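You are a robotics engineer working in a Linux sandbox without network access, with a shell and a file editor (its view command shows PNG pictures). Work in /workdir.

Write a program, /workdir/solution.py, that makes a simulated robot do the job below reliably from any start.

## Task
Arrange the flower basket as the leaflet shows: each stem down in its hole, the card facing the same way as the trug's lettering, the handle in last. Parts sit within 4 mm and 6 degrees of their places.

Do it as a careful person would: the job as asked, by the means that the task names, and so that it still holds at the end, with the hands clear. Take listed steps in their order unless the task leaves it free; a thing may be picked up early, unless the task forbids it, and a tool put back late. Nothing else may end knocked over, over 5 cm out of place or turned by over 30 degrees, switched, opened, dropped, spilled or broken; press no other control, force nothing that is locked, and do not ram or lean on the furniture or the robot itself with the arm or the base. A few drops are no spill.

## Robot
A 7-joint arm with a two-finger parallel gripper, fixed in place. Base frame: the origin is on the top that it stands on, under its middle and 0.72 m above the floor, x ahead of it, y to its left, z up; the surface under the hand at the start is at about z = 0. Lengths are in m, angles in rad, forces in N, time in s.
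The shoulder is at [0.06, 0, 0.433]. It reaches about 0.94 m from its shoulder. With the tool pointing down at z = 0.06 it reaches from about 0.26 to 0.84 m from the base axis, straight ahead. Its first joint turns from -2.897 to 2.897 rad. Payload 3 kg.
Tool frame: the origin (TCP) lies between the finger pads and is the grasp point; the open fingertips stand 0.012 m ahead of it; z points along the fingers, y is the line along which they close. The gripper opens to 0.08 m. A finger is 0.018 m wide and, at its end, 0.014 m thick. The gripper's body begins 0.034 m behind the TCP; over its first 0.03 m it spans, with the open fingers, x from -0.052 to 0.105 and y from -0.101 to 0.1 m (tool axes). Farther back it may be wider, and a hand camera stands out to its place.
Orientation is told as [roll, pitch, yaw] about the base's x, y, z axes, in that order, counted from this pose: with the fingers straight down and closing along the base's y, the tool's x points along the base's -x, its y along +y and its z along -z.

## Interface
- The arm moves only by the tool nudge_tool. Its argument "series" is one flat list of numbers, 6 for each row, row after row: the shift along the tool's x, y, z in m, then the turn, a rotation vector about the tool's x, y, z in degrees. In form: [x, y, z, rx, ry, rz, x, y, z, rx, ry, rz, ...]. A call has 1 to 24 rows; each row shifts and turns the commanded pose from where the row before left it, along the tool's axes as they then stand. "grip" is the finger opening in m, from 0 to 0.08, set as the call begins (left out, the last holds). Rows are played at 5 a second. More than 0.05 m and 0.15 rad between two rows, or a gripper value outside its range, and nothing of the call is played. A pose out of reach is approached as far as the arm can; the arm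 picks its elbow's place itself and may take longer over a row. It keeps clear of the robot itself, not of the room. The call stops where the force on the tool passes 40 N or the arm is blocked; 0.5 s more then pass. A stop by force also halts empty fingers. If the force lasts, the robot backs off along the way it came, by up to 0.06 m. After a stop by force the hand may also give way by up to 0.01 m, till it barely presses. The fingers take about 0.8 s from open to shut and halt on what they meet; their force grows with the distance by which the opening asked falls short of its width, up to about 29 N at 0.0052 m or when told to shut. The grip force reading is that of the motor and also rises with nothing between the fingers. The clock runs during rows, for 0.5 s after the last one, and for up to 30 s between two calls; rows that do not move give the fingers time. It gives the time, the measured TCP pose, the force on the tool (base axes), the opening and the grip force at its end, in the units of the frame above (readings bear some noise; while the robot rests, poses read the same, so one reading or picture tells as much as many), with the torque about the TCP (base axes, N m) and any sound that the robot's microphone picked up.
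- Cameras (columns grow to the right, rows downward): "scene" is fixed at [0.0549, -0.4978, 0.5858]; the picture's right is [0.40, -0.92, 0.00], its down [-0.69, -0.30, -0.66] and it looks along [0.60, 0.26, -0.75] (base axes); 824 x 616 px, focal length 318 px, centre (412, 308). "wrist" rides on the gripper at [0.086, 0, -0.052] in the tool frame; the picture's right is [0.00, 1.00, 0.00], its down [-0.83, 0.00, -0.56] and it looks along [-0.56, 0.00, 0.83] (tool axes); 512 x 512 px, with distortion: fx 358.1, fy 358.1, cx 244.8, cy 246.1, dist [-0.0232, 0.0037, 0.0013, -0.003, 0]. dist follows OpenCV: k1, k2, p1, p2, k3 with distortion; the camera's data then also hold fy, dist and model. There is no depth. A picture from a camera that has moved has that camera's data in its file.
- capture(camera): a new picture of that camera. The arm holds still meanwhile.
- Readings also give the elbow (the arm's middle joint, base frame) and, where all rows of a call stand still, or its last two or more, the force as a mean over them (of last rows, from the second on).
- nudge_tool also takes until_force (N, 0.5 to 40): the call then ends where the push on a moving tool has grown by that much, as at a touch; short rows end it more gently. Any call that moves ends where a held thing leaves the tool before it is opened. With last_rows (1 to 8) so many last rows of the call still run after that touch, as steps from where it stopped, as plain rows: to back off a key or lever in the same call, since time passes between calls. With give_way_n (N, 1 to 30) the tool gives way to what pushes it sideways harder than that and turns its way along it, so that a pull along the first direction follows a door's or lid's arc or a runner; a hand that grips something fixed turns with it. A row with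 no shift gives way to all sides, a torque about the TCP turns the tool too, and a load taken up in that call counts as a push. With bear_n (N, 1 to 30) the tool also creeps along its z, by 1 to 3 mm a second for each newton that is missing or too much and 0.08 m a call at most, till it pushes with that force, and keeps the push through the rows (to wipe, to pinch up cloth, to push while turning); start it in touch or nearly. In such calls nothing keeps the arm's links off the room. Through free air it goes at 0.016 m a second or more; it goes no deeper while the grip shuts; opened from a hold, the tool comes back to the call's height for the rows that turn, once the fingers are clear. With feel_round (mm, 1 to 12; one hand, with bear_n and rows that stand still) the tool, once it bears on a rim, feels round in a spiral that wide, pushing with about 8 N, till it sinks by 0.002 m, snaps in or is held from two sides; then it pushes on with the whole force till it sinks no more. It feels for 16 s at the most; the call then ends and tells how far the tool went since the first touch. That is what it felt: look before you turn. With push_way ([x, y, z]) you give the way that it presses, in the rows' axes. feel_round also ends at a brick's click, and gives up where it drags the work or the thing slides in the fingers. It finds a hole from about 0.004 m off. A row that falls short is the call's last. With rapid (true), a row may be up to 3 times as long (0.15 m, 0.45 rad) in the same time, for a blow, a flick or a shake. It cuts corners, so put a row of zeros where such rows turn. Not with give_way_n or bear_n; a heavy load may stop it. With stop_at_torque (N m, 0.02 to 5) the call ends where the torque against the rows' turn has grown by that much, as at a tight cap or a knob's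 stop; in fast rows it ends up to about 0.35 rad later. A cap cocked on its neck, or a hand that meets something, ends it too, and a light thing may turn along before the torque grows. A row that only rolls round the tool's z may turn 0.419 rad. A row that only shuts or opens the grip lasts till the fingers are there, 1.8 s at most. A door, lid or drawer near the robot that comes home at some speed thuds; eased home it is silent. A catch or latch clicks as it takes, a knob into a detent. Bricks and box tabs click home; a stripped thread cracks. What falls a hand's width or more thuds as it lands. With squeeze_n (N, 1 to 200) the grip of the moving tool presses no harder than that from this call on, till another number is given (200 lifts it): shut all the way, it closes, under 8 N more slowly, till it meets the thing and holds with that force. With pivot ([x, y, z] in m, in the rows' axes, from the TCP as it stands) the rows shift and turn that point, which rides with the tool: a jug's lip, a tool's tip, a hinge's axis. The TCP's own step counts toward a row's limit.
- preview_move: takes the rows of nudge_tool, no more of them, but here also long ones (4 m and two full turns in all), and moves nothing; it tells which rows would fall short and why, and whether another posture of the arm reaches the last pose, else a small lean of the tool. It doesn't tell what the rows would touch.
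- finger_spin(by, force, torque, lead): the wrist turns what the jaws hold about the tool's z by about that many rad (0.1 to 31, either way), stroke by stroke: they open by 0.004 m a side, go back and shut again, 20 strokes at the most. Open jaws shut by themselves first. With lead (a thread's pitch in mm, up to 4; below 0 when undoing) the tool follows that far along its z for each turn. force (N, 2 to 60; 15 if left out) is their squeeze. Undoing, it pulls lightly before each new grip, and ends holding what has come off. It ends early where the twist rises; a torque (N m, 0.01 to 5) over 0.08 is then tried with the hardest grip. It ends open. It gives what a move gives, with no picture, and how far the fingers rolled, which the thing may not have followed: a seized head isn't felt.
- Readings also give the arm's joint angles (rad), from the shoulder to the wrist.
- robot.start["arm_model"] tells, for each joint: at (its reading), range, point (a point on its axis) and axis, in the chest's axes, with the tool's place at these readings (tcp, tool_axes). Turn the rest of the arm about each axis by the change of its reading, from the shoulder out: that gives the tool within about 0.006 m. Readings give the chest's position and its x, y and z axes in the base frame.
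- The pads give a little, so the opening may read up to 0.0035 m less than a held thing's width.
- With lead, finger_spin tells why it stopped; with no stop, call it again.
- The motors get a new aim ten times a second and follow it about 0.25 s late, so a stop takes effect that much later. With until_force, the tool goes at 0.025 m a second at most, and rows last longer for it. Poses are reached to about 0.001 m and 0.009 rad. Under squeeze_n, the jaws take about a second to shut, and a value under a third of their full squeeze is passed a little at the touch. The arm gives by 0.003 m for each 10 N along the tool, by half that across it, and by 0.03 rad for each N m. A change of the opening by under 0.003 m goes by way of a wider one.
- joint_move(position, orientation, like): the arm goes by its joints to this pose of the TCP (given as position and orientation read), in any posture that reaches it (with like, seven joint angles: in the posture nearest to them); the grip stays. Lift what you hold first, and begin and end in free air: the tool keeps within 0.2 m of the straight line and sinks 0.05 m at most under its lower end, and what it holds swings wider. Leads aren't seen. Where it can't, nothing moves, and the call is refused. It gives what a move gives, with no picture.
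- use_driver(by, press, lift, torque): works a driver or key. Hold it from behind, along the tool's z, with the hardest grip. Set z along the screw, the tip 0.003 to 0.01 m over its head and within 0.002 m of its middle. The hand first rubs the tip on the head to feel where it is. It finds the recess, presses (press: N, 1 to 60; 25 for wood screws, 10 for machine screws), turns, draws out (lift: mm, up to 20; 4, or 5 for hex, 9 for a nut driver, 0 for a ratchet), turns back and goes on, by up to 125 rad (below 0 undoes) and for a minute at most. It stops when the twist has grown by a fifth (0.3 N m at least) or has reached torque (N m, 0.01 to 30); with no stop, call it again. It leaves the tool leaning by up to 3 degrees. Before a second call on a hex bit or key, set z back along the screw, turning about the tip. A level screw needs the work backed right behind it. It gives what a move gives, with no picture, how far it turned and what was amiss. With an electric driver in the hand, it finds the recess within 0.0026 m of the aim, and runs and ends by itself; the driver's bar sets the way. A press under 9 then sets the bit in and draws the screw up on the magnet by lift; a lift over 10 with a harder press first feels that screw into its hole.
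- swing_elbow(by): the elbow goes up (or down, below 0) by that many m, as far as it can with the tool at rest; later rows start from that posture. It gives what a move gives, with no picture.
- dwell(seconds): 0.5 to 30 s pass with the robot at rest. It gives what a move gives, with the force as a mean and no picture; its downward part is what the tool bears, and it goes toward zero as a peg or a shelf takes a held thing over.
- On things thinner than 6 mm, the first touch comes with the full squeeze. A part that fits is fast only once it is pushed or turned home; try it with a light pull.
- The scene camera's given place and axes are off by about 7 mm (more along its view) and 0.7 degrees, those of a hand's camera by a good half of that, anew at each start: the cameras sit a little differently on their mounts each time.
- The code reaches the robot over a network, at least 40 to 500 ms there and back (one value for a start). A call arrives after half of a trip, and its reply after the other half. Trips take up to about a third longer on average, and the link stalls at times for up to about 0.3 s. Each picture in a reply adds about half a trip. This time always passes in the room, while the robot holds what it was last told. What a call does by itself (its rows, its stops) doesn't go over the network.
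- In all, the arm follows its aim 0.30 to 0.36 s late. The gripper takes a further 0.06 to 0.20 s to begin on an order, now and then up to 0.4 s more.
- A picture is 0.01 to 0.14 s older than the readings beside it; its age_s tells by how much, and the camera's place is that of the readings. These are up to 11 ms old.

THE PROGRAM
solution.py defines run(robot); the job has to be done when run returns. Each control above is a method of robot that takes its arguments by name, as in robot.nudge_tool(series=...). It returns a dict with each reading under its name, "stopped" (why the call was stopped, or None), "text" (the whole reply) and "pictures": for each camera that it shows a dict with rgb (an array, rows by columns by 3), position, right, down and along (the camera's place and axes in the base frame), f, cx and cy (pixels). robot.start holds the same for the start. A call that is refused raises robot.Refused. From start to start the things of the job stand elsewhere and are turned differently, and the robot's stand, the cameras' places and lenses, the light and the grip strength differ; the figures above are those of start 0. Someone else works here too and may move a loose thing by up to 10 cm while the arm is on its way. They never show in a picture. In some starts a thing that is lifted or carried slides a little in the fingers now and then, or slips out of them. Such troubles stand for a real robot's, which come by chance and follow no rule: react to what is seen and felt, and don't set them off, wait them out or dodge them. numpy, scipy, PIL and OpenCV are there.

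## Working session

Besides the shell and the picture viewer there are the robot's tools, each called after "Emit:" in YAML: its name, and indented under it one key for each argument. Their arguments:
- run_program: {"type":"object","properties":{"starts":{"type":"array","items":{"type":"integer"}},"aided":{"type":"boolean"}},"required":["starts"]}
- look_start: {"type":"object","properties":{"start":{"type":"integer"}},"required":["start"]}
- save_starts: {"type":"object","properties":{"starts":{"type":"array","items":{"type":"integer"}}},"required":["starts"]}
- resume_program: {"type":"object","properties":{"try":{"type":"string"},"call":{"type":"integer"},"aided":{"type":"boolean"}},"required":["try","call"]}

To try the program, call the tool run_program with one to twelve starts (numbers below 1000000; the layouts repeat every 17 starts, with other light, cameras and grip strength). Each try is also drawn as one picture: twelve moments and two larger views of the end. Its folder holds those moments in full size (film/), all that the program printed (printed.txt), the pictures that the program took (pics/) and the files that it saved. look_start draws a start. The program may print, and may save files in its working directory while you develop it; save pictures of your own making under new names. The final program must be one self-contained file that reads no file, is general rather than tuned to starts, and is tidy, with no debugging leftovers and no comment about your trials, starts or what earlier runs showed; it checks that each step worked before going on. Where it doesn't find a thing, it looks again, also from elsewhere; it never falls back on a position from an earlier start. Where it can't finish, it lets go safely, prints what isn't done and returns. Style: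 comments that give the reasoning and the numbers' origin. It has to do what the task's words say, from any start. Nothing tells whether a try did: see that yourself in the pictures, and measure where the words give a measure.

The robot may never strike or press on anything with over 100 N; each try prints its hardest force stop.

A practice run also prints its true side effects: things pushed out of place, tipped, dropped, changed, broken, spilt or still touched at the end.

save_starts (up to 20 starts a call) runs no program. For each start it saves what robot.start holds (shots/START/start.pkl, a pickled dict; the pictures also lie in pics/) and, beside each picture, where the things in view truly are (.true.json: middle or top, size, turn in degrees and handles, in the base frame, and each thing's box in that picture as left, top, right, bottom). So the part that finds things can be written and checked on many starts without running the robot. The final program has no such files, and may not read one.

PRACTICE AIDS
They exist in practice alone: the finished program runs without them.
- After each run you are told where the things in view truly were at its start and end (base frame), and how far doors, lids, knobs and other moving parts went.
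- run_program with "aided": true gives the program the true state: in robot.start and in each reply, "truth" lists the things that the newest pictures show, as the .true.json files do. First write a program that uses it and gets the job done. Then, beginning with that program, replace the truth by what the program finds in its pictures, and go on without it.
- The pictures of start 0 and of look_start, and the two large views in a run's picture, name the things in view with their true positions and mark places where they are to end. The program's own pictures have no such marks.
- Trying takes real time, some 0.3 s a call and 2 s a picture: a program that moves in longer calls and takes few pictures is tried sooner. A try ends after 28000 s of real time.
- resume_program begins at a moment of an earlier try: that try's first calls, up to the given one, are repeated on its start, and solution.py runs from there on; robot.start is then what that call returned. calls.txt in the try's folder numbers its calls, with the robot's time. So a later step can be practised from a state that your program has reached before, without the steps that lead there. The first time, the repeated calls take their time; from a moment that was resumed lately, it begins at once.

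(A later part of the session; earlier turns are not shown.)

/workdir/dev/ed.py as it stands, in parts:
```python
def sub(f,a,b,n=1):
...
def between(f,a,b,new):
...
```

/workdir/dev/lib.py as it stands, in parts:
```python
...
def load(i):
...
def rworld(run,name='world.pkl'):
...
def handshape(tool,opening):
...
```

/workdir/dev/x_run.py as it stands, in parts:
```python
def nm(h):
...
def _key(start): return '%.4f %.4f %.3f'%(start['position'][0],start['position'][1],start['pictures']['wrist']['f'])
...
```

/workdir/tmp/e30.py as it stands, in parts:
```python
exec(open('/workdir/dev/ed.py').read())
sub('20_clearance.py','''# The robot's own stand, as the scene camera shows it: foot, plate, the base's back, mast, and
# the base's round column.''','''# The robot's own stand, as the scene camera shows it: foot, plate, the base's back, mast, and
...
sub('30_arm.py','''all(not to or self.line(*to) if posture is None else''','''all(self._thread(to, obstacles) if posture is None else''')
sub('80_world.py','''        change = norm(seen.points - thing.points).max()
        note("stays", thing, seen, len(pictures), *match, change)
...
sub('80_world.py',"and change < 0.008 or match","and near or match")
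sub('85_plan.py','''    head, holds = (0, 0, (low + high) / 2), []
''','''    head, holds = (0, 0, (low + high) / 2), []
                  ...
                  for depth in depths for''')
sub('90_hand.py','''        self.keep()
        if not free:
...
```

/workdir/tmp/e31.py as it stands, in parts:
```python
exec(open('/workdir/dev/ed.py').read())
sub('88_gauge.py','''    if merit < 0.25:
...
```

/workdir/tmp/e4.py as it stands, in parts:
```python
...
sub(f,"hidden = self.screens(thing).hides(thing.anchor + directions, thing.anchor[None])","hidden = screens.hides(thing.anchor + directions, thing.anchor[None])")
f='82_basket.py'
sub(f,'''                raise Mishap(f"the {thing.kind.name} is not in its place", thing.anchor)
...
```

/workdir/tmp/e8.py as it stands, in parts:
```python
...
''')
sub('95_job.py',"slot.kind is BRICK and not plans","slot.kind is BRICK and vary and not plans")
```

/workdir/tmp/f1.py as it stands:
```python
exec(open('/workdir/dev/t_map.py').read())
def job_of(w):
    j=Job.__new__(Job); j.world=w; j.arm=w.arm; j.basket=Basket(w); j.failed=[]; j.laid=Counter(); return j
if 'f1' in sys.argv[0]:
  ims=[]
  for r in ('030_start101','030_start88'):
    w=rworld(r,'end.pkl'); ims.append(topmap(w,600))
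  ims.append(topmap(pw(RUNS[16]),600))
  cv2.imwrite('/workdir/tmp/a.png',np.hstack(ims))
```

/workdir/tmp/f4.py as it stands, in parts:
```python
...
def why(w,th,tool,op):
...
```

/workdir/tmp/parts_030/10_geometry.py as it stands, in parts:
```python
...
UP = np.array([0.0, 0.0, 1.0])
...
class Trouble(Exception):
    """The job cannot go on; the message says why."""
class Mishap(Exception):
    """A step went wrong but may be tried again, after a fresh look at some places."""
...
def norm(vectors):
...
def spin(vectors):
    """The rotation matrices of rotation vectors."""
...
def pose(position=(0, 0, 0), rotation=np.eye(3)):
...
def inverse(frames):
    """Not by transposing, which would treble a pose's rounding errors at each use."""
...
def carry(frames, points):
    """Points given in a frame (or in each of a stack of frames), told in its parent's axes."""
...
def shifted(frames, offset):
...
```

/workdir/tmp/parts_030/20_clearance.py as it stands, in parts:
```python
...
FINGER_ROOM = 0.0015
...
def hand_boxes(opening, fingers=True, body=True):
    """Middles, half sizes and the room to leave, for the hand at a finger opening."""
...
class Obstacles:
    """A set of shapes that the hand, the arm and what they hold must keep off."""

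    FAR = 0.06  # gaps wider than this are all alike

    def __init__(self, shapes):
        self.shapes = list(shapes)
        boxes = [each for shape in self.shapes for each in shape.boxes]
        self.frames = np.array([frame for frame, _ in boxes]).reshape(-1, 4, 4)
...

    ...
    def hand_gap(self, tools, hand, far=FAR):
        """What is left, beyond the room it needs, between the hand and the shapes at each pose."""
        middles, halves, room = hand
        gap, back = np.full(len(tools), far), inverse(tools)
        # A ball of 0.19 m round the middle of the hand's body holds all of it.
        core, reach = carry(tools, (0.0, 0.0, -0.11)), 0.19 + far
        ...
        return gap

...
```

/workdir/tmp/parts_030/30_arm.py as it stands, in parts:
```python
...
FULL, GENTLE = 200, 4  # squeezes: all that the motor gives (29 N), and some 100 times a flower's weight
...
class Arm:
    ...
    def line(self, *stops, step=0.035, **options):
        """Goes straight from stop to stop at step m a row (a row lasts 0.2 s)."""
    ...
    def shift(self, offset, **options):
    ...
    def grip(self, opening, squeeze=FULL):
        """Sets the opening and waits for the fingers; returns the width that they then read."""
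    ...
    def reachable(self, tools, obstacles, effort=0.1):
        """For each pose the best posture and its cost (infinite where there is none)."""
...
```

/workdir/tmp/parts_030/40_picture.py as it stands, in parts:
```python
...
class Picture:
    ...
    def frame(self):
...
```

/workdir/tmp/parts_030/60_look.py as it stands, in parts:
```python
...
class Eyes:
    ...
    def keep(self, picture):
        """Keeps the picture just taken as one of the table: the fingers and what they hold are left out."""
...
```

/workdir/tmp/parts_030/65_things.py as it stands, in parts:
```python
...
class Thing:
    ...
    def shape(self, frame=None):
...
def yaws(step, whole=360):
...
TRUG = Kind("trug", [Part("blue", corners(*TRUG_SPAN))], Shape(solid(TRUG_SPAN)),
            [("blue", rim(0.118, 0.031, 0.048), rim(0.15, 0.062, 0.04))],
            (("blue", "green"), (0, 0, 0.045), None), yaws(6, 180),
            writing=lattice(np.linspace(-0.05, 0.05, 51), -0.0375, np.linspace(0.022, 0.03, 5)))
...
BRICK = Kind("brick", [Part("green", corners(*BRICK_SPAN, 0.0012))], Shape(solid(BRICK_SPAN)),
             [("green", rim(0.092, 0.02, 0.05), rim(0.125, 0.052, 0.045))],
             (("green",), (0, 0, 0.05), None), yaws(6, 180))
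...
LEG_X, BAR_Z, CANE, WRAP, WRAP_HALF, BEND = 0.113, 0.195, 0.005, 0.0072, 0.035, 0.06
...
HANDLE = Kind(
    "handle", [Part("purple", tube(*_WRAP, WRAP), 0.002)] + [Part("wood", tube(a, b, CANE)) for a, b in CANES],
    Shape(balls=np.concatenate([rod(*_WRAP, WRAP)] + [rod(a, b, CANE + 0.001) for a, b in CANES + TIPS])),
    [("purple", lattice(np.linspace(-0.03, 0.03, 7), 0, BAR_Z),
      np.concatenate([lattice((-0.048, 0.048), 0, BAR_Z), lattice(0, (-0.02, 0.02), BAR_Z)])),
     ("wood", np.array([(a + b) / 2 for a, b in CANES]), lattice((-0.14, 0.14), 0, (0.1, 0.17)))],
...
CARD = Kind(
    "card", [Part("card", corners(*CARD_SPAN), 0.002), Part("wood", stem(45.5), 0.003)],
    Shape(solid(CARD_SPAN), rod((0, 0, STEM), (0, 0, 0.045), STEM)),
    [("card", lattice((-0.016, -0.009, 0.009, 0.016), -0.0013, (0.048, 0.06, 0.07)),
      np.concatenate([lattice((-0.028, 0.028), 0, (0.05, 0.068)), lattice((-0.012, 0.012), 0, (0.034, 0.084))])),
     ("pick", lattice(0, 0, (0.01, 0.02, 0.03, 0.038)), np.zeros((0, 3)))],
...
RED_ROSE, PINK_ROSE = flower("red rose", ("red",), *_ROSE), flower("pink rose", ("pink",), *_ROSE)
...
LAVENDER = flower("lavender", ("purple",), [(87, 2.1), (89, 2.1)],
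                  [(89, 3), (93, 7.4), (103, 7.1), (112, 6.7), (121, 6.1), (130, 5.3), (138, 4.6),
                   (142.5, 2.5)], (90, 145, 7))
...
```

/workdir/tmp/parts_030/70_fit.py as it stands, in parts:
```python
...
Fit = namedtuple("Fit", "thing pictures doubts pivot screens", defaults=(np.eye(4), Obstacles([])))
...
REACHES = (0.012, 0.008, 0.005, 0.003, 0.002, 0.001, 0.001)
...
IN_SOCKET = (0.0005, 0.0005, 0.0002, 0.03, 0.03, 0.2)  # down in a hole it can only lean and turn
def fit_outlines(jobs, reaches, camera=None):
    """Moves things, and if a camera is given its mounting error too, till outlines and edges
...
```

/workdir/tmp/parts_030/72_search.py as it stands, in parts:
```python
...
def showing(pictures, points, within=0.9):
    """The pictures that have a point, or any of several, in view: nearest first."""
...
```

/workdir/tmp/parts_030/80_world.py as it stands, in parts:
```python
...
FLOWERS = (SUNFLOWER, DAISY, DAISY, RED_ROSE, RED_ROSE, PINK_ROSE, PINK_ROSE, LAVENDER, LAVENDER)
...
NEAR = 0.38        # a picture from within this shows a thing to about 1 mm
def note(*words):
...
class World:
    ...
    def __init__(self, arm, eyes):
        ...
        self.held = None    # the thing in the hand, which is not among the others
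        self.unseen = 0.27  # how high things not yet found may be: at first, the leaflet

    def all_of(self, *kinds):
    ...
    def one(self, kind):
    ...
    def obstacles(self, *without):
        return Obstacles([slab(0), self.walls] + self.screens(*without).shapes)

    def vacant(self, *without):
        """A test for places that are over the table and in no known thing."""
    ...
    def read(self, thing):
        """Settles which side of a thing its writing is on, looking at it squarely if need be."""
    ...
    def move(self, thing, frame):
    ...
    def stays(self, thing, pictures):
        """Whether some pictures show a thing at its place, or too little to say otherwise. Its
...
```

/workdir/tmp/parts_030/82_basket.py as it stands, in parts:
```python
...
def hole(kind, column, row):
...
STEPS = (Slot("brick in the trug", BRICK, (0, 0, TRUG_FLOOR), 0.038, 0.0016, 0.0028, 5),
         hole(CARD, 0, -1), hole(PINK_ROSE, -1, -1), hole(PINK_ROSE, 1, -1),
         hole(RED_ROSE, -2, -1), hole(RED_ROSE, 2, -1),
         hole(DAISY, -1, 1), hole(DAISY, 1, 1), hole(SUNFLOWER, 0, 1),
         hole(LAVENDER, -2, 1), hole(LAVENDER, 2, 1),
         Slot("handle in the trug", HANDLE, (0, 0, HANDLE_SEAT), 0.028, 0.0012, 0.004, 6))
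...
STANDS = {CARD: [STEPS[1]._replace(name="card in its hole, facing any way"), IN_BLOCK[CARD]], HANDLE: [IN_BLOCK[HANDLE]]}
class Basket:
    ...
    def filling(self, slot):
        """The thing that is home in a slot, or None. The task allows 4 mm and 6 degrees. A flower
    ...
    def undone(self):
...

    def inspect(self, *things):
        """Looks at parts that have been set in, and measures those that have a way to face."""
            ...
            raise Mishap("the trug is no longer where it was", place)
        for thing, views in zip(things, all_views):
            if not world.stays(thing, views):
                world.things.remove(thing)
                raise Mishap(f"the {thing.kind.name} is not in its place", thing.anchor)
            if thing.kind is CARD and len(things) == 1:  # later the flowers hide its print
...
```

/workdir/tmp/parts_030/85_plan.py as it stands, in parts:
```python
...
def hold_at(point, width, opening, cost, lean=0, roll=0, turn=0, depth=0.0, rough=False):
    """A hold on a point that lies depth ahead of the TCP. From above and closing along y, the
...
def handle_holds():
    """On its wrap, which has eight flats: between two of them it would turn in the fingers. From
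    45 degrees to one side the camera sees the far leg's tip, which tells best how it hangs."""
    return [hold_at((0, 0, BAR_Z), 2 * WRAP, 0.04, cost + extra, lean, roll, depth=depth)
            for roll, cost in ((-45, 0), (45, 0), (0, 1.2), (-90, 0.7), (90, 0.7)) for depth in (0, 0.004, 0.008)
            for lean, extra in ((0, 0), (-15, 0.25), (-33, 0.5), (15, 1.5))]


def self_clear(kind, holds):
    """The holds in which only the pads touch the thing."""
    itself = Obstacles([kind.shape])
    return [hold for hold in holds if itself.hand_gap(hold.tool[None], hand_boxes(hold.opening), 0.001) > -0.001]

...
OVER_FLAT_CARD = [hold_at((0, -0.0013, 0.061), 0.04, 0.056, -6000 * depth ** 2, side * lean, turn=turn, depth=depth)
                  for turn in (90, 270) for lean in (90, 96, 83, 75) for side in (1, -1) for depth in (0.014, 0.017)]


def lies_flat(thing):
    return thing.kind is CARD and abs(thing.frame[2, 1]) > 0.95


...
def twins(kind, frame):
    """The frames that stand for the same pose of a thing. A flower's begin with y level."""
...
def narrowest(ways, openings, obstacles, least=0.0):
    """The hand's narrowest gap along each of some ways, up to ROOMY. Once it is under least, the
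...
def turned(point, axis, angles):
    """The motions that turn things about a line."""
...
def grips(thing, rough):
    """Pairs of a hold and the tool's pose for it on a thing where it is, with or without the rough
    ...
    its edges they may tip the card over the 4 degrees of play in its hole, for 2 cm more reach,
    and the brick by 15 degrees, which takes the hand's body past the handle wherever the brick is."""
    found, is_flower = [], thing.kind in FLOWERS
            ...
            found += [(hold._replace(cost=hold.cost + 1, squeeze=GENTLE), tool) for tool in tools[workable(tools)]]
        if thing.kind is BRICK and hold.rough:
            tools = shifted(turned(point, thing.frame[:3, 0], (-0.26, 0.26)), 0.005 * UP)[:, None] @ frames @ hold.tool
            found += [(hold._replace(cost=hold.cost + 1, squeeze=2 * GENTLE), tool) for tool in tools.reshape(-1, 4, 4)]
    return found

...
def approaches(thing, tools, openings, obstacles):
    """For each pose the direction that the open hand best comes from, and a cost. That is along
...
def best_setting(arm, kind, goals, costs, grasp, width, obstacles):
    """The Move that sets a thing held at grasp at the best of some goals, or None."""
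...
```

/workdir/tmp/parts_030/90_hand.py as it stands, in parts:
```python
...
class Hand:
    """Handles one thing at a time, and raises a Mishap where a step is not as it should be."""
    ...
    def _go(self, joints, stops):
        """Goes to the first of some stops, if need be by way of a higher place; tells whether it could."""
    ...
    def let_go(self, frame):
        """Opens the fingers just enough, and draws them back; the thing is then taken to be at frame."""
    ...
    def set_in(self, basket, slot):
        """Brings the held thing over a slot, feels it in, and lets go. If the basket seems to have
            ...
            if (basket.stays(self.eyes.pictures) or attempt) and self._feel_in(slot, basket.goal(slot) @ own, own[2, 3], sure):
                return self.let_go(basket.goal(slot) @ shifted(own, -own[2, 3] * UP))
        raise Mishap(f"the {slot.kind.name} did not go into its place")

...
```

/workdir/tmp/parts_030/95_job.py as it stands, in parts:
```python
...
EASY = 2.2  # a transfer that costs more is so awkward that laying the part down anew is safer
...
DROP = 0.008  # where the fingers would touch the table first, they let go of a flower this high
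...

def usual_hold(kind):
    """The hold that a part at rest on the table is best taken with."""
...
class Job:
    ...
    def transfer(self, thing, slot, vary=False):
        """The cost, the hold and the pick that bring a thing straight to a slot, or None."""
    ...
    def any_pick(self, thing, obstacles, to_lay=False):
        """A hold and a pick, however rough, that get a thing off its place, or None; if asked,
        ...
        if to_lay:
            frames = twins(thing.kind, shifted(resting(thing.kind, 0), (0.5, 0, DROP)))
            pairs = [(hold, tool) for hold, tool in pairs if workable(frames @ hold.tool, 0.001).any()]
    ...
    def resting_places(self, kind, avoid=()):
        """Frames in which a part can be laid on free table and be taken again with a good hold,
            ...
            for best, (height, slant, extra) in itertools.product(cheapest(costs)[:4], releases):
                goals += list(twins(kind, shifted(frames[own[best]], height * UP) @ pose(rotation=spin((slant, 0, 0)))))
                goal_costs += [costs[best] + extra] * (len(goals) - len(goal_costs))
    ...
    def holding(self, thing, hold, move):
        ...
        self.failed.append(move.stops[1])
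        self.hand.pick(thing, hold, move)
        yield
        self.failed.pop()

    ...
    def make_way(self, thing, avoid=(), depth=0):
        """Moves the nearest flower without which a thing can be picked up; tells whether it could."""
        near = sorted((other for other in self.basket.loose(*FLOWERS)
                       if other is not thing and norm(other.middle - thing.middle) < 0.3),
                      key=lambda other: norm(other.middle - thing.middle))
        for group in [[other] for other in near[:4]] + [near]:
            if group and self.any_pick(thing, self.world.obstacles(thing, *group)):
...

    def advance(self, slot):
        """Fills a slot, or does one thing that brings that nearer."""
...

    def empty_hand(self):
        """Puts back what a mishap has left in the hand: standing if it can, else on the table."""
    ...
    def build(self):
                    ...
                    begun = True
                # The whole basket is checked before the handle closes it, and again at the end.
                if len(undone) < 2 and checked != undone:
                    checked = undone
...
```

```bash
cd /workdir; cat dev/acc.py; python3 dev/acc.py 030; python3 dev/acc.py 028; python3 - <<'EOF'
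import json,glob
j=json.load(open(glob.glob('/workdir/shots/0/pics/*scene.true.json')[0]))
L=j if isinstance(j,list) else j.get('things',j)
for t in L:
    if any(k in t['name'] for k in('laven','cane','card')): print(t)
print(j.keys() if isinstance(j,dict) else '')
EOF
```

```text
import pickle,glob,sys,numpy as np
from collections import defaultdict
D=defaultdict(list)
for d in sorted(glob.glob('/workdir/runs/%s_start*/end.pkl'%sys.argv[1])):
    if 'undone 0' not in open(d[:-7]+'printed.txt').read(): continue
    T=pickle.load(open(d,'rb'))['truth']
    g=lambda n:[t for t in T if n in t['name']]
    tr=g('trug')[0]; br=g('brick')[0]; a=np.radians(tr['yaw']); R=np.array([[np.cos(a),np.sin(a)],[-np.sin(a),np.cos(a)]])
    for n,c in (('brick',1),('card',1),('red',2),('pink',2),('daisy',2),('sunfl',1),('laven',2),('cane',1)):
        for t in g(n)[:c]:
            o=R@np.subtract(t['centre'],(tr if n in('brick','cane') else br)['centre'])[:2]
            if n not in('brick','cane'): o-=(np.round(o[0]/0.04)*0.04,np.sign(o[1])*0.016)
            D[n].append((1000*np.hypot(*o),t['tilt'],(t['yaw']-tr['yaw']+90)%180-90,1000*t['centre'][2]))
for n,v in D.items():
    v=np.array(v); print(n,len(v),'off',np.round(np.percentile(v[:,0],(10,50,90,100)),1),'tilt',np.bincount(v[:,1].astype(int)),'z',v[:,3].min(),v[:,3].max(),'yaw' , np.abs(v[:,2]).max() if n in('card','cane','brick') else '')
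brick 7 off [1.  1.  1.7 2.2] tilt [7] z 41.0 41.0 yaw 0.0
card 7 off [1.4 2.1 2.2 2.2] tilt [0 0 0 6 1] z 79.0 79.0 yaw 16.0
red 14 off [0.9 1.4 1.8 2.2] tilt [1 0 2 9 2] z 78.0 78.0 yaw 
pink 14 off [0.7 1.3 1.9 2.2] tilt [ 1  0  0 11  2] z 78.0 78.0 yaw 
daisy 14 off [1.9 2.2 2.5 2.8] tilt [0 0 1 9 4] z 96.0 96.0 yaw 
sunfl 7 off [2.8 3.2 3.5 3.6] tilt [0 0 0 6 1] z 113.0 113.0 yaw 
laven 14 off [2.2 2.7 3.4 4.1] tilt [0 1 4 8 1] z 114.0 115.0 yaw 
cane 7 off [0.  1.  4.  4.1] tilt [4 0 3] z 123.0 123.0 yaw 0.0
brick 10 off [1.  1.  2.3 2.8] tilt [10] z 41.0 41.0 yaw 1.0
card 10 off [2.  2.3 2.5 2.5] tilt [0 0 1 9] z 79.0 79.0 yaw 2.0
red 20 off [0.8 1.4 2.  2.2] tilt [ 1  0  0 17  2] z 78.0 78.0 yaw 
pink 20 off [0.8 1.5 1.7 1.8] tilt [ 0  0  0 17  3] z 78.0 78.0 yaw 
daisy 20 off [1.8 2.5 2.8 3.5] tilt [ 0  0  1 15  4] z 96.0 96.0 yaw 
sunfl 10 off [2.6 2.9 4.1 4.5] tilt [0 1 0 6 3] z 113.0 113.0 yaw 
laven 20 off [2.2 2.9 4.  4.9] tilt [ 0  0  6 12  2] z 114.0 115.0 yaw 
cane 10 off [0.  2.8 4.1 5. ] tilt [4 1 4 1] z 123.0 123.0 yaw 0.0
{'name': 'chenille lavender sprig', 'centre': [0.383, -0.094, 0.081], 'size': [0.018, 0.018, 0.145], 'yaw': -90.0, 'tilt': 1, 'foot_top_z': [0.008, 0.153], 'box': [290, 277, 308, 317]}
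{'name': 'chenille lavender sprig', 'centre': [0.382, -0.195, 0.081], 'size': [0.018, 0.018, 0.145], 'yaw': -90.0, 'tilt': 1, 'foot_top_z': [0.008, 0.153], 'box': [333, 293, 346, 331]}
{'name': 'greeting card pick', 'centre': [0.279, -0.703, 0.045], 'size': [0.04, 0.005, 0.074], 'yaw': -72.0, 'tilt': 2, 'foot_top_z': [0.008, 0.082], 'box': [583, 472, 619, 482]}
{'name': 'cane handle', 'centre': [0.324, -0.688, 0.109], 'size': [0.239, 0.014, 0.202], 'yaw': -72.0, 'tilt': 0, 'foot_top_z': [0.008, 0.21], 'box': [510, 398, 711, 459]}
dict_keys(['time_s', 'things'])
```

```bash
cd /workdir; export OMP_NUM_THREADS=1; cat > tmp/e32.py <<'EOF'
exec(open('/workdir/dev/ed.py').read())
# --- less room as a last resort
sub('20_clearance.py','''    """A set of shapes that the hand, the arm and what they hold must keep off."""
''','''    """A set of shapes that the hand, the arm and what they hold must keep off. Where it is tight,
    the hand makes do with 40 % of the room that it usually leaves."""
''',1)
sub('20_clearance.py','''    def __init__(self, shapes):
        self.shapes = list(shapes)
''','''    def __init__(self, shapes, tight=False):
        self.shapes, self.tight = list(shapes), tight
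''',1)
sub('20_clearance.py','''        middles, halves, room = hand
        gap, back''','''        middles, halves, room = hand
        room = np.maximum(0.4 * room, FINGER_ROOM) if self.tight else room
        gap, back''',1)
sub('80_world.py','''        self.unseen = 0.27  #''','''        self.tight = False  # whether the hand is to get into a tight corner
        self.unseen = 0.27  #''',1)
sub('80_world.py','''self.screens(*without).shapes)

    def vacant''','''self.screens(*without).shapes, self.tight)

    def vacant''',1)
between('95_job.py','''    def advance(self, slot):''','''    def empty_hand(self):''','''    def try_to_fill(self, slot, loose):
        """Fills a slot with one of some parts, or does one thing that brings that nearer; tells
        whether there was such a thing to do. A fallen card or handle may have to be stood up first."""
        goals = [slot] + STANDS.get(slot.kind, []) * (not loose[0].upright)
        for goal, vary in itertools.product(goals, (False, True)):
            plans = [(*plan, thing) for thing in loose for plan in [self.transfer(thing, goal, vary)] if plan]
            cost, hold, pick, thing = min(plans, key=lambda plan: plan[0], default=(np.inf, None, None, None))
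            note("PLAN", goal.name, cost, thing, hold and nm(hold), self.world.tight)
            awkward = cost > EASY if slot.kind in FLOWERS else goal is goals[-1] and vary and not plans
            if awkward and not (thing and self.laid[thing]) \\
                    and any(self.lay_anew(each) for each in sorted(loose, key=self.laid.__getitem__)):
                return True
            if plans:
                with self.holding(thing, hold, pick):
                    self.hand.set_in(self.basket, goal)
                self.basket.inspect(thing)
                return True
        return any(self.make_way(thing) for thing in loose)

    def advance(self, slot):
        world, loose = self.world, self.basket.loose(slot.kind)
        if not loose:
            self.lost[slot] += 1
            if self.lost[slot] > 2:
                raise Trouble(f"no {slot.kind.name} can be found")
            raise Mishap(f"no {slot.kind.name} was found", world.one(TRUG).anchor)
        try:
            if not self.try_to_fill(slot, loose):
                world.tight = True
                if not self.try_to_fill(slot, loose):
                    raise Mishap(f"the {slot.kind.name} is out of the hand's reach", loose[0].anchor)
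        finally:
            world.tight = False

''')
sub('95_job.py','''        self.hand.pick(thing, hold, move)
        yield
''','''        self.hand.pick(thing, hold, move)
        yield
''',1)
sub('95_job.py','''        """Moves the nearest flower without which a thing can be picked up; tells whether it could."""
        near = sorted((other for other in self.basket.loose(*FLOWERS)
                       if other is not thing and norm(other.middle - thing.middle) < 0.3),
''','''        """Moves the nearest flower without which a thing can be picked up; tells whether it could.
        The card comes before all flowers, so for its sake they even leave the basket again."""
        movable = self.world.all_of(*FLOWERS) if thing.kind is CARD else self.basket.loose(*FLOWERS)
        near = sorted((other for other in movable if other is not thing and norm(other.middle - thing.middle) < 0.3),
''',1)
sub('95_job.py','''                # The whole basket is checked before the handle closes it, and again at the end.
                if len(undone) < 2 and checked != undone:''','''                # The whole basket is checked after each row, and again at the end.
                if (not undone or undone[0] in (STEPS[6], STEPS[-1])) and checked != undone:''',1)
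# --- the card's turn
sub('82_basket.py','''        for thing, views in zip(things, all_views):
            if not world.stays(thing, views):''','''        for thing, views in zip(things, all_views):
            if thing.kind is CARD:
                self._measure_turn(thing)
            if not world.stays(thing, views):''',1)
sub('82_basket.py','''    def inspect(self, *things):''','''    def _measure_turn(self, card):
        """Whatever brushes the card turns it in its hole. Several views tell that to about 1 degree."""
        views, screens = showing(self.world.eyes.pictures, card.anchor, NEAR)[:5], self.world.screens(card)
        guesses = [Thing(CARD, card.frame @ pose(rotation=spin(turn * UP))) for turn in (0, -0.5, 0.5, -1, 1)]
        fits = [fit_outlines([Fit(guess, views, IN_SOCKET, screens=screens)], REACHES[2:])[0].found - 0.1 * (index > 0)
                for index, guess in enumerate(guesses)]
        note("card turn", guesses[np.argmax(fits)], len(views), *fits)
        if len(views) > 1 and max(fits) > 0.35:
            card.frame = guesses[np.argmax(fits)].frame

    def inspect(self, *things):''',1)
# --- more holds
sub('85_plan.py','''    45 degrees to one side the camera sees the far leg's tip, which tells best how it hangs."""
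    return [hold_at((0, 0, BAR_Z), 2 * WRAP, 0.04, cost + extra, lean, roll, depth=depth)
            for roll, cost in ((-45, 0), (45, 0), (0, 1.2), (-90, 0.7), (90, 0.7)) for depth in (0, 0.004, 0.008)
            for lean, extra in ((0, 0), (-15, 0.25), (-33, 0.5), (15, 1.5))]
''','''    45 degrees to one side the camera sees the far leg's tip, which tells best how it hangs.
    Roughly, it may be taken by a leg."""
    holds = [hold_at((0, 0, BAR_Z), 2 * WRAP, 0.04, cost + extra, lean, roll, depth=depth)
             for roll, cost in ((-45, 0), (45, 0), (0, 1.2), (-90, 0.7), (90, 0.7)) for depth in (0, 0.004, 0.008)
             for lean, extra in ((0, 0), (-15, 0.25), (-33, 0.5), (15, 1.5))]
    return holds + [hold_at((x, 0, z), 2 * CANE, 0.03, 0.5 + 10 * (0.125 - z) + 0.01 * abs(lean - 90), side * lean,
                            turn=turn, depth=depth, rough=True)
                    for x in (-LEG_X, LEG_X) for z in (0.125, 0.09) for turn in (90, 270)
                    for lean in (90, 70, 110) for side in (1, -1) for depth in (0.005, 0.009)]
''',1)
sub('85_plan.py','''for side in (1, -1) for depth in (0.014, 0.017)]
''','''for side in (1, -1) for depth in (0.014, 0.017)]
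# Roughly, they may also take it between its top and its bottom edge, beside the pick.
OVER_FLAT_CARD += [hold_at((x, -0.0013, 0.06), 0.0285, 0.045, 0.5 - 6000 * depth ** 2, lean, roll, turn, depth, True)
                   for x in (-0.015, 0.015) for lean in (0, -8, 8) for roll in (-90, 90) for turn in (0, 180)
                   for depth in (0.014, 0.017)]
''',1)
sub('85_plan.py','''    and the brick by 15 degrees, which takes the hand's body past the handle wherever the brick is."""''',
'''    and the brick by up to 30 degrees, which takes the hand's body past the handle or a wall."""''',1)
sub('85_plan.py','''        if thing.kind is BRICK and hold.rough:
            tools = shifted(turned(point, thing.frame[:3, 0], (-0.26, 0.26)), 0.005 * UP)[:, None] @ frames @ hold.tool
            found += [(hold._replace(cost=hold.cost + 1, squeeze=2 * GENTLE), tool) for tool in tools.reshape(-1, 4, 4)]
''','''        for angle in (-0.26, 0.26, -0.52, 0.52) * (thing.kind is BRICK and hold.rough):
            tools = shifted(turned(point, thing.frame[:3, 0], angle), (0.012 - 0.027 * abs(angle)) * UP) @ frames @ hold.tool
            found += [(hold._replace(cost=hold.cost + 15 * angle ** 2, squeeze=2 * GENTLE), tool) for tool in tools]
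''',1)
# --- the handle stays upright
sub('90_hand.py','''                return self.let_go(basket.goal(slot) @ shifted(own, -own[2, 3] * UP))
''','''                if slot.kind is HANDLE:  # with its legs at opposite walls of their holes it cannot sag to a side
                    self.arm.line(turned(basket.goal(slot)[:3, 3], UP, 0.015) @ self.arm.aim, step=0.001)
                return self.let_go(basket.goal(slot) @ shifted(own, -own[2, 3] * UP))
''',1)
EOF
python3 tmp/e32.py; cat > tmp/f6.py <<'EOF'
exec(open('/workdir/tmp/f4.py').read())
def show(f): return f and (nm(f[-2]),round(f[-1].cost,2),f[-1].stops[1][:3,2].round(2))
for name,w,kind,wo in (('6',pw(RUNS[6]),CARD,()),('101',rworld('030_start101','end.pkl'),RED_ROSE,(LAVENDER,)),('88',rworld('030_start88','end.pkl'),HANDLE,()),('27_2',rworld('027_start2','end.pkl'),BRICK,()),('27_3',rworld('027_start3','end.pkl'),CARD,())):
    job=job_of(w)
    if name=='6': w.one(BRICK).frame=job.basket.goal(STEPS[0])
    th=job.basket.loose(kind)[0]; w.things=[t for t in w.things if t.kind not in wo]
    for w.tight in (False,True):
        t0=time.process_time(); slot=[s for s in job.basket.undone() if s.kind is kind][0]
        f=job.any_pick(th,w.obstacles(th),True); s=None
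        if f:
            w.things.remove(th); g,c=job.resting_places(kind); s=best_setting(w.arm,kind,g,c,f[0].tool,f[0].width,w.obstacles()); w.things.append(th)
        print(name,w.tight,'transfer',show(job.transfer(th,slot)),'any',show(f),'set',s and (round(s.cost,2),(s.stops[1]@inverse(f[0].tool))[:3,3].round(2)),'%.1f'%(time.process_time()-t0))
EOF
python3 -W ignore tmp/f6.py | cut -c1-250; cat tmp/x_exp_carddrop.py
```

```text
6 False transfer None any None set None 1.2
6 True transfer ('16/w40/z66/o58', np.float64(2.35), array([ 0.25, -0.16, -0.95])) any None set None 2.9
101 False transfer None any None set None 0.7
101 True transfer None any ('68/w30/z63/o41R', np.float64(2.87), array([ 0.36,  0.16, -0.92])) set (np.float64(0.06), array([0.05, 0.28, 0.02])) 1.8
88 False transfer None any ('-90/w10/z125/o30R', np.float64(1.68), array([ 0.01, -0.01, -1.  ])) set (np.float64(0.17), array([0.01, 0.51, 0.01])) 1.2
88 True transfer None any ('-90/w10/z125/o30R', np.float64(1.68), array([ 0.01, -0.01, -1.  ])) set (np.float64(0.17), array([0.01, 0.51, 0.01])) 1.4
27_2 False transfer None any None set None 1.0
27_2 True transfer None any None set None 1.0
27_3 False transfer None any None set None 0.1
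27_3 True transfer None any None set None 0.1

_build=Job.build
def _build2(self):
    w,arm,hand=self.world,self.arm,self.hand; rng=np.random.default_rng(int(1e6*abs(arm.tool[0,3]))%1000)
    Job.save_hemmed_in=lambda s:None
    _gr=gauge_rigid; globals()['gauge_rigid']=lambda th,*a:(th.frame,True)
    keep=HOLDS[HANDLE]
    for rolls,lean in (((0,),-33),((45,-45),-33),((45,-45),-15),((45,-45),0)):
        HOLDS[HANDLE]=[hold_at((0,0,BAR_Z),2*WRAP,0.04,0,lean,r) for r in rolls]
        try:
            th=w.one(HANDLE); plan=self.transfer(th,STEPS[-1]); note('EXP handle',rolls,lean,plan and plan[0])
            if plan:
                hand.pick(th,*plan[1:]); hand.set_in(self.basket,IN_BLOCK[HANDLE])
        except Mishap as m:
            note('MISHAP',m)
            for p in m.places: w.review(p)
            break
    HOLDS[HANDLE]=keep; globals()['gauge_rigid']=_gr
    _adv=Job.advance
    def adv(s,slot):
        if STEPS.index(slot)>1: raise Trouble('exp end')
        return _adv(s,slot)
    Job.advance=adv
    _sh=Hand._show; todo=[0]
    def sh(s,move):
        r=_sh(s,move)
        if todo[0] and w.held.kind is CARD:
            if rng.random()<0.4: s._go(move.joints,move.stops)
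            todo[0]=0; note('EXP DROP',carry(inverse(w.one(TRUG).frame),arm.tool[:3,3])); arm.grip(0.06); arm.grip(0); s.keep()
        return r
    Hand._show=sh
    todo[0]=1
    try: _build(self)
    except Trouble as t: note('EXP RESULT',t); print(t)
Job.build=_build2
```

```bash
cd /workdir; export OMP_NUM_THREADS=1; cat > tmp/f7.py <<'EOF'
exec(open('/workdir/tmp/f4.py').read())
ims=[]
for name,w,kind in (('27_2',rworld('027_start2','end.pkl'),BRICK),('27_3',rworld('027_start3','end.pkl'),CARD)):
    job=job_of(w); th=job.basket.loose(kind)[0]; arm=w.arm; w.tight=True; ob=w.obstacles(th); print(name,th.frame.round(3),lies_flat(th),[t for t in w.truth if kind.name in t['name']][0])
    pairs=job.grips(th,True); tools=np.array([t for _,t in pairs]); op=np.array([h.opening for h,_ in pairs])
    g=narrowest([tools],op,ob,-1); J,c=arm.reachable(tools,ob); comes,ac=approaches(th,tools,op,ob)
    for i in np.argsort(-g)[:8]:
        print(nm(pairs[i][0]),tools[i][:3,2].round(2),'gap %.1f'%(1000*g[i]),'cost %.1f'%c[i],'appr %.1f'%ac[i],'self %.1f'%(1000*Obstacles([th.shape()]).hand_gap(tools[i][None],hand_boxes(op[i]))[0]),why(w,th,tools[i],op[i]))
    i=g.argmax(); ims.append(tmap(w.things,th.anchor,0.25,600,w.walls,[handshape(tools[i],op[i])]))
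cv2.imwrite('/workdir/tmp/a.png',np.hstack(ims))
EOF
python3 -W ignore tmp/f7.py | cut -c1-250
```

```text
27_2 [[ 0.098 -0.995 -0.     0.583]
 [ 0.995  0.098 -0.    -0.108]
 [ 0.    -0.     1.     0.   ]
 [ 0.     0.     0.     1.   ]] False {'name': 'green foam brick', 'centre': [0.583, -0.108, 0.029], 'size': [0.2, 0.054, 0.058], 'yaw': -96.0, 'tilt': 0, 'foot_top_z': [0.0, 0.058]}
0/w54/z46/o66R [ 0.49 -0.05 -0.87] gap -1.1 cost 0.9 appr inf self -5.8 ['walls/p0 -3.5']
0/w54/z46/o80R [ 0.49 -0.05 -0.87] gap -1.1 cost 0.9 appr inf self 0.3 ['table/p10 5.0', 'walls/p0 -3.5']
0/w54/z46/o80R [ 0.49 -0.05 -0.87] gap -1.1 cost 0.5 appr inf self 0.3 ['table/p7 5.0', 'walls/p0 -3.5']
0/w54/z46/o66R [ 0.49 -0.05 -0.87] gap -1.1 cost 0.5 appr inf self -5.8 ['walls/p0 -3.5']
0/w54/z46/o80R [ 0.49 -0.05 -0.87] gap -1.6 cost 0.8 appr inf self 0.3 ['table/p10 5.0', 'walls/p0 -4.0']
0/w54/z46/o66R [ 0.49 -0.05 -0.87] gap -1.6 cost 0.8 appr inf self -5.8 ['walls/p0 -4.0']
0/w54/z46/o66R [ 0.49 -0.05 -0.87] gap -1.6 cost 0.5 appr inf self -5.8 ['walls/p0 -4.0']
0/w54/z46/o80R [ 0.49 -0.05 -0.87] gap -1.6 cost 0.5 appr inf self 0.3 ['table/p7 5.0', 'walls/p0 -4.0']
27_3 [[-0.253  0.071 -0.965  0.342]
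 [-0.967 -0.054  0.25   0.275]
 [-0.035  0.996  0.082 -0.002]
 [ 0.     0.     0.     1.   ]] True {'name': 'greeting card pick', 'centre': [0.308, 0.284, 0.003], 'size': [0.04, 0.005, 0.074], 'yaw': -105.0, 'tilt': 90, 'foot_top_z': [0.0, 0.005]}
90/w40/z61/o64R [ 0.  0. -1.] gap 5.0 cost 0.3 appr 0.0 self 4.6 ['table/p7 5.1', 'trug/p2 6.6']
90/w28/z60/o48R [-0.  0. -1.] gap 5.0 cost 0.4 appr 0.0 self 1.8 ['table/p7 5.1']
rim/w28/z60/o45R [ 0.  0. -1.] gap 5.0 cost 0.4 appr 0.0 self 4.7 ['table/p7 5.1']
90/w28/z60/o53R [-0.  0. -1.] gap 5.0 cost 0.5 appr 0.0 self 2.0 ['table/p7 5.1', 'trug/p0 2.7']
93/w40/z61/o64R [-0.02  0.1  -0.99] gap 4.1 cost 0.5 appr 0.1 self 3.6 ['table/p7 4.1']
87/w28/z60/o48R [ 0.02 -0.14 -0.99] gap 3.8 cost 0.2 appr 0.1 self 0.9 ['table/p7 3.8', 'trug/p2 5.1']
rim/w28/z60/o45R [-0.04 -0.13 -0.99] gap 3.8 cost 0.2 appr 0.1 self 3.4 ['table/p7 3.8', 'trug/p2 3.7', 'brick/p1 6.7']
93/w28/z60/o48R [-0.02  0.14 -0.99] gap 3.8 cost 0.5 appr 0.1 self 2.8 ['table/p7 3.8']
```

View /workdir/tmp/a.png

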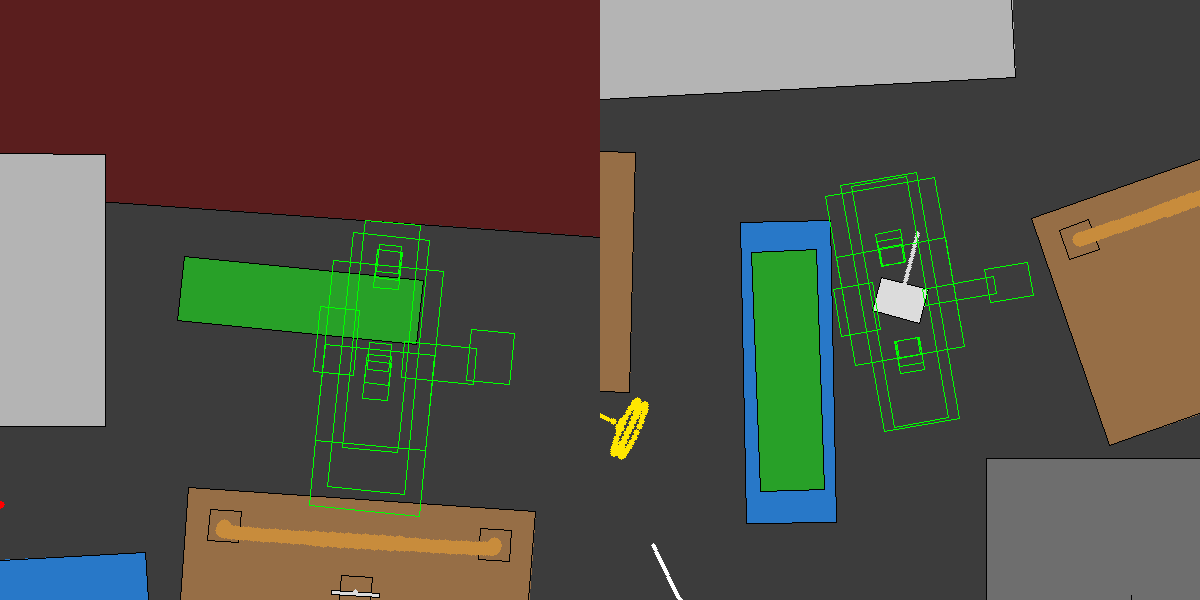

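```bash
cd /workdir; export OMP_NUM_THREADS=1; cat > tmp/e33.py <<'EOF'
exec(open('/workdir/dev/ed.py').read())
sub('95_job.py','''def usual_hold(kind):''','''def any_side_up(kind, frame):
    """A resting part's frame, with those in which it has rolled about its own z."""
    return frame @ pose(rotation=yaws(180)) if kind is CARD else twins(kind, frame)


def usual_hold(kind):''',1)
sub('95_job.py','frames = twins(thing.kind, shifted(resting','frames = any_side_up(thing.kind, shifted(resting',1)
sub('95_job.py','goals += list(twins(kind, shifted(','goals += list(any_side_up(kind, shifted(',1)
EOF
python3 tmp/e33.py; python3 -W ignore tmp/f6.py | cut -c1-250 | tail -2; ls shots | tr '\n' ' '
cat > dev/mkexp.py <<'EOF'
# mkexp.py start:mode ...  -> dev/x_modes.py
import sys,pickle
M={}
for a in sys.argv[1:]:
    k,m=a.split(':'); s=pickle.load(open('/workdir/shots/%s/start.pkl'%k,'rb'))
    M['%.4f %.4f %.3f'%(s['position'][0],s['position'][1],s['pictures']['wrist']['f'])]=m
open('/workdir/dev/x_modes.py','w').write('\n_MODES=%r\n'%M)
EOF
cat > dev/x_exp.py <<'EOF'

_build=Job.build
def _build2(self):
    w,arm,hand=self.world,self.arm,self.hand; mode=_MODES.get(_key(arm.robot.start),'')
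    if not mode: return _build(self)
    note('EXP',mode); print('EXP',mode)
    steps={'H':STEPS[-1:],'T':STEPS[:4],'U':STEPS,'C':STEPS[:2],'B':STEPS[:1]}[mode[0]]
    if mode[0]!='U': Job.save_hemmed_in=lambda s:None
    Basket.undone=lambda s:[x for x in steps if not s.filling(x)]
    _ins=Basket.inspect; Basket.inspect=lambda s,*t:_ins(s,*[x for x in t if x])
    todo=[1]
    def drop(s):
        todo[0]=0; note('EXP DROP',carry(inverse(w.one(TRUG).frame),arm.tool[:3,3])); arm.grip(0.08); arm.grip(0); s.keep()
    if mode[0] in 'HCB':
        _sh=Hand._show
        def sh(s,move):
            mine=todo[0] and w.held.kind is steps[-1].kind
            if mine and mode[1]=='0': arm.shift(np.array([-0.02,0.01,0.02])); drop(s)
            r=_sh(s,move)
            if mine:
                if mode[1]=='2': s._go(move.joints,move.stops); arm.shift(np.array([0.01,0.01,0.02]))
                drop(s)
            return r
        Hand._show=sh
    else:
        _goals=Basket.goals; _lg=Hand.let_go; _mt=Basket._measure_turn
        def goals(s,slot):
            g,c=_goals(s,slot)
            return (g@pose(rotation=spin(float(mode[1:])*UP)) if slot.kind is CARD and todo[0] else g),c
        def lg(s,frame):
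            if w.held.kind is CARD and todo[0]: todo[0]=0; todo.append(1); frame=self.basket.goal(STEPS[1])
            _lg(s,frame)
        _ins2=Basket.inspect
        def ins(s,*t):
            if len(todo)>1 and len(s.undone())>(mode[0]=='U'): t=[x for x in t if x and x.kind is not CARD]
            else: del todo[1:]
            return _ins2(s,*t)
        Basket.goals=goals; Hand.let_go=lg; Basket.inspect=ins
    _build(self)
Job.build=_build2
EOF
python3 dev/mkexp.py 0:H0 1:H1 2:H2 3:H0 9:H1 5:T0.3 8:T-0.5 4:U0.25 6:C2 7:C2 12:C1 11:B1 && dev/mk.sh dev/x_log.py dev/x_cache.py dev/x_run.py dev/x_modes.py dev/x_exp.py
```

```text
27_3 False transfer None any ('rim/w28/z60/o45R', np.float64(1.28), array([ 0.,  0., -1.])) set (np.float64(0.82), array([0.55, 0.13, 0.  ])) 2.2
27_3 True transfer None any ('rim/w28/z60/o45R', np.float64(1.28), array([ 0.,  0., -1.])) set (np.float64(0.82), array([0.55, 0.13, 0.  ])) 2.2
0 1 10 11 12 13 14 15 16 17 18 19 2 20 21 22 23 24 25 26 27 28 29 3 30 31 32 33 34 38 4 5 55 6 7 73 74 75 76 77 78 79 8 80 81 82 83 84 9 3140 solution.py
```

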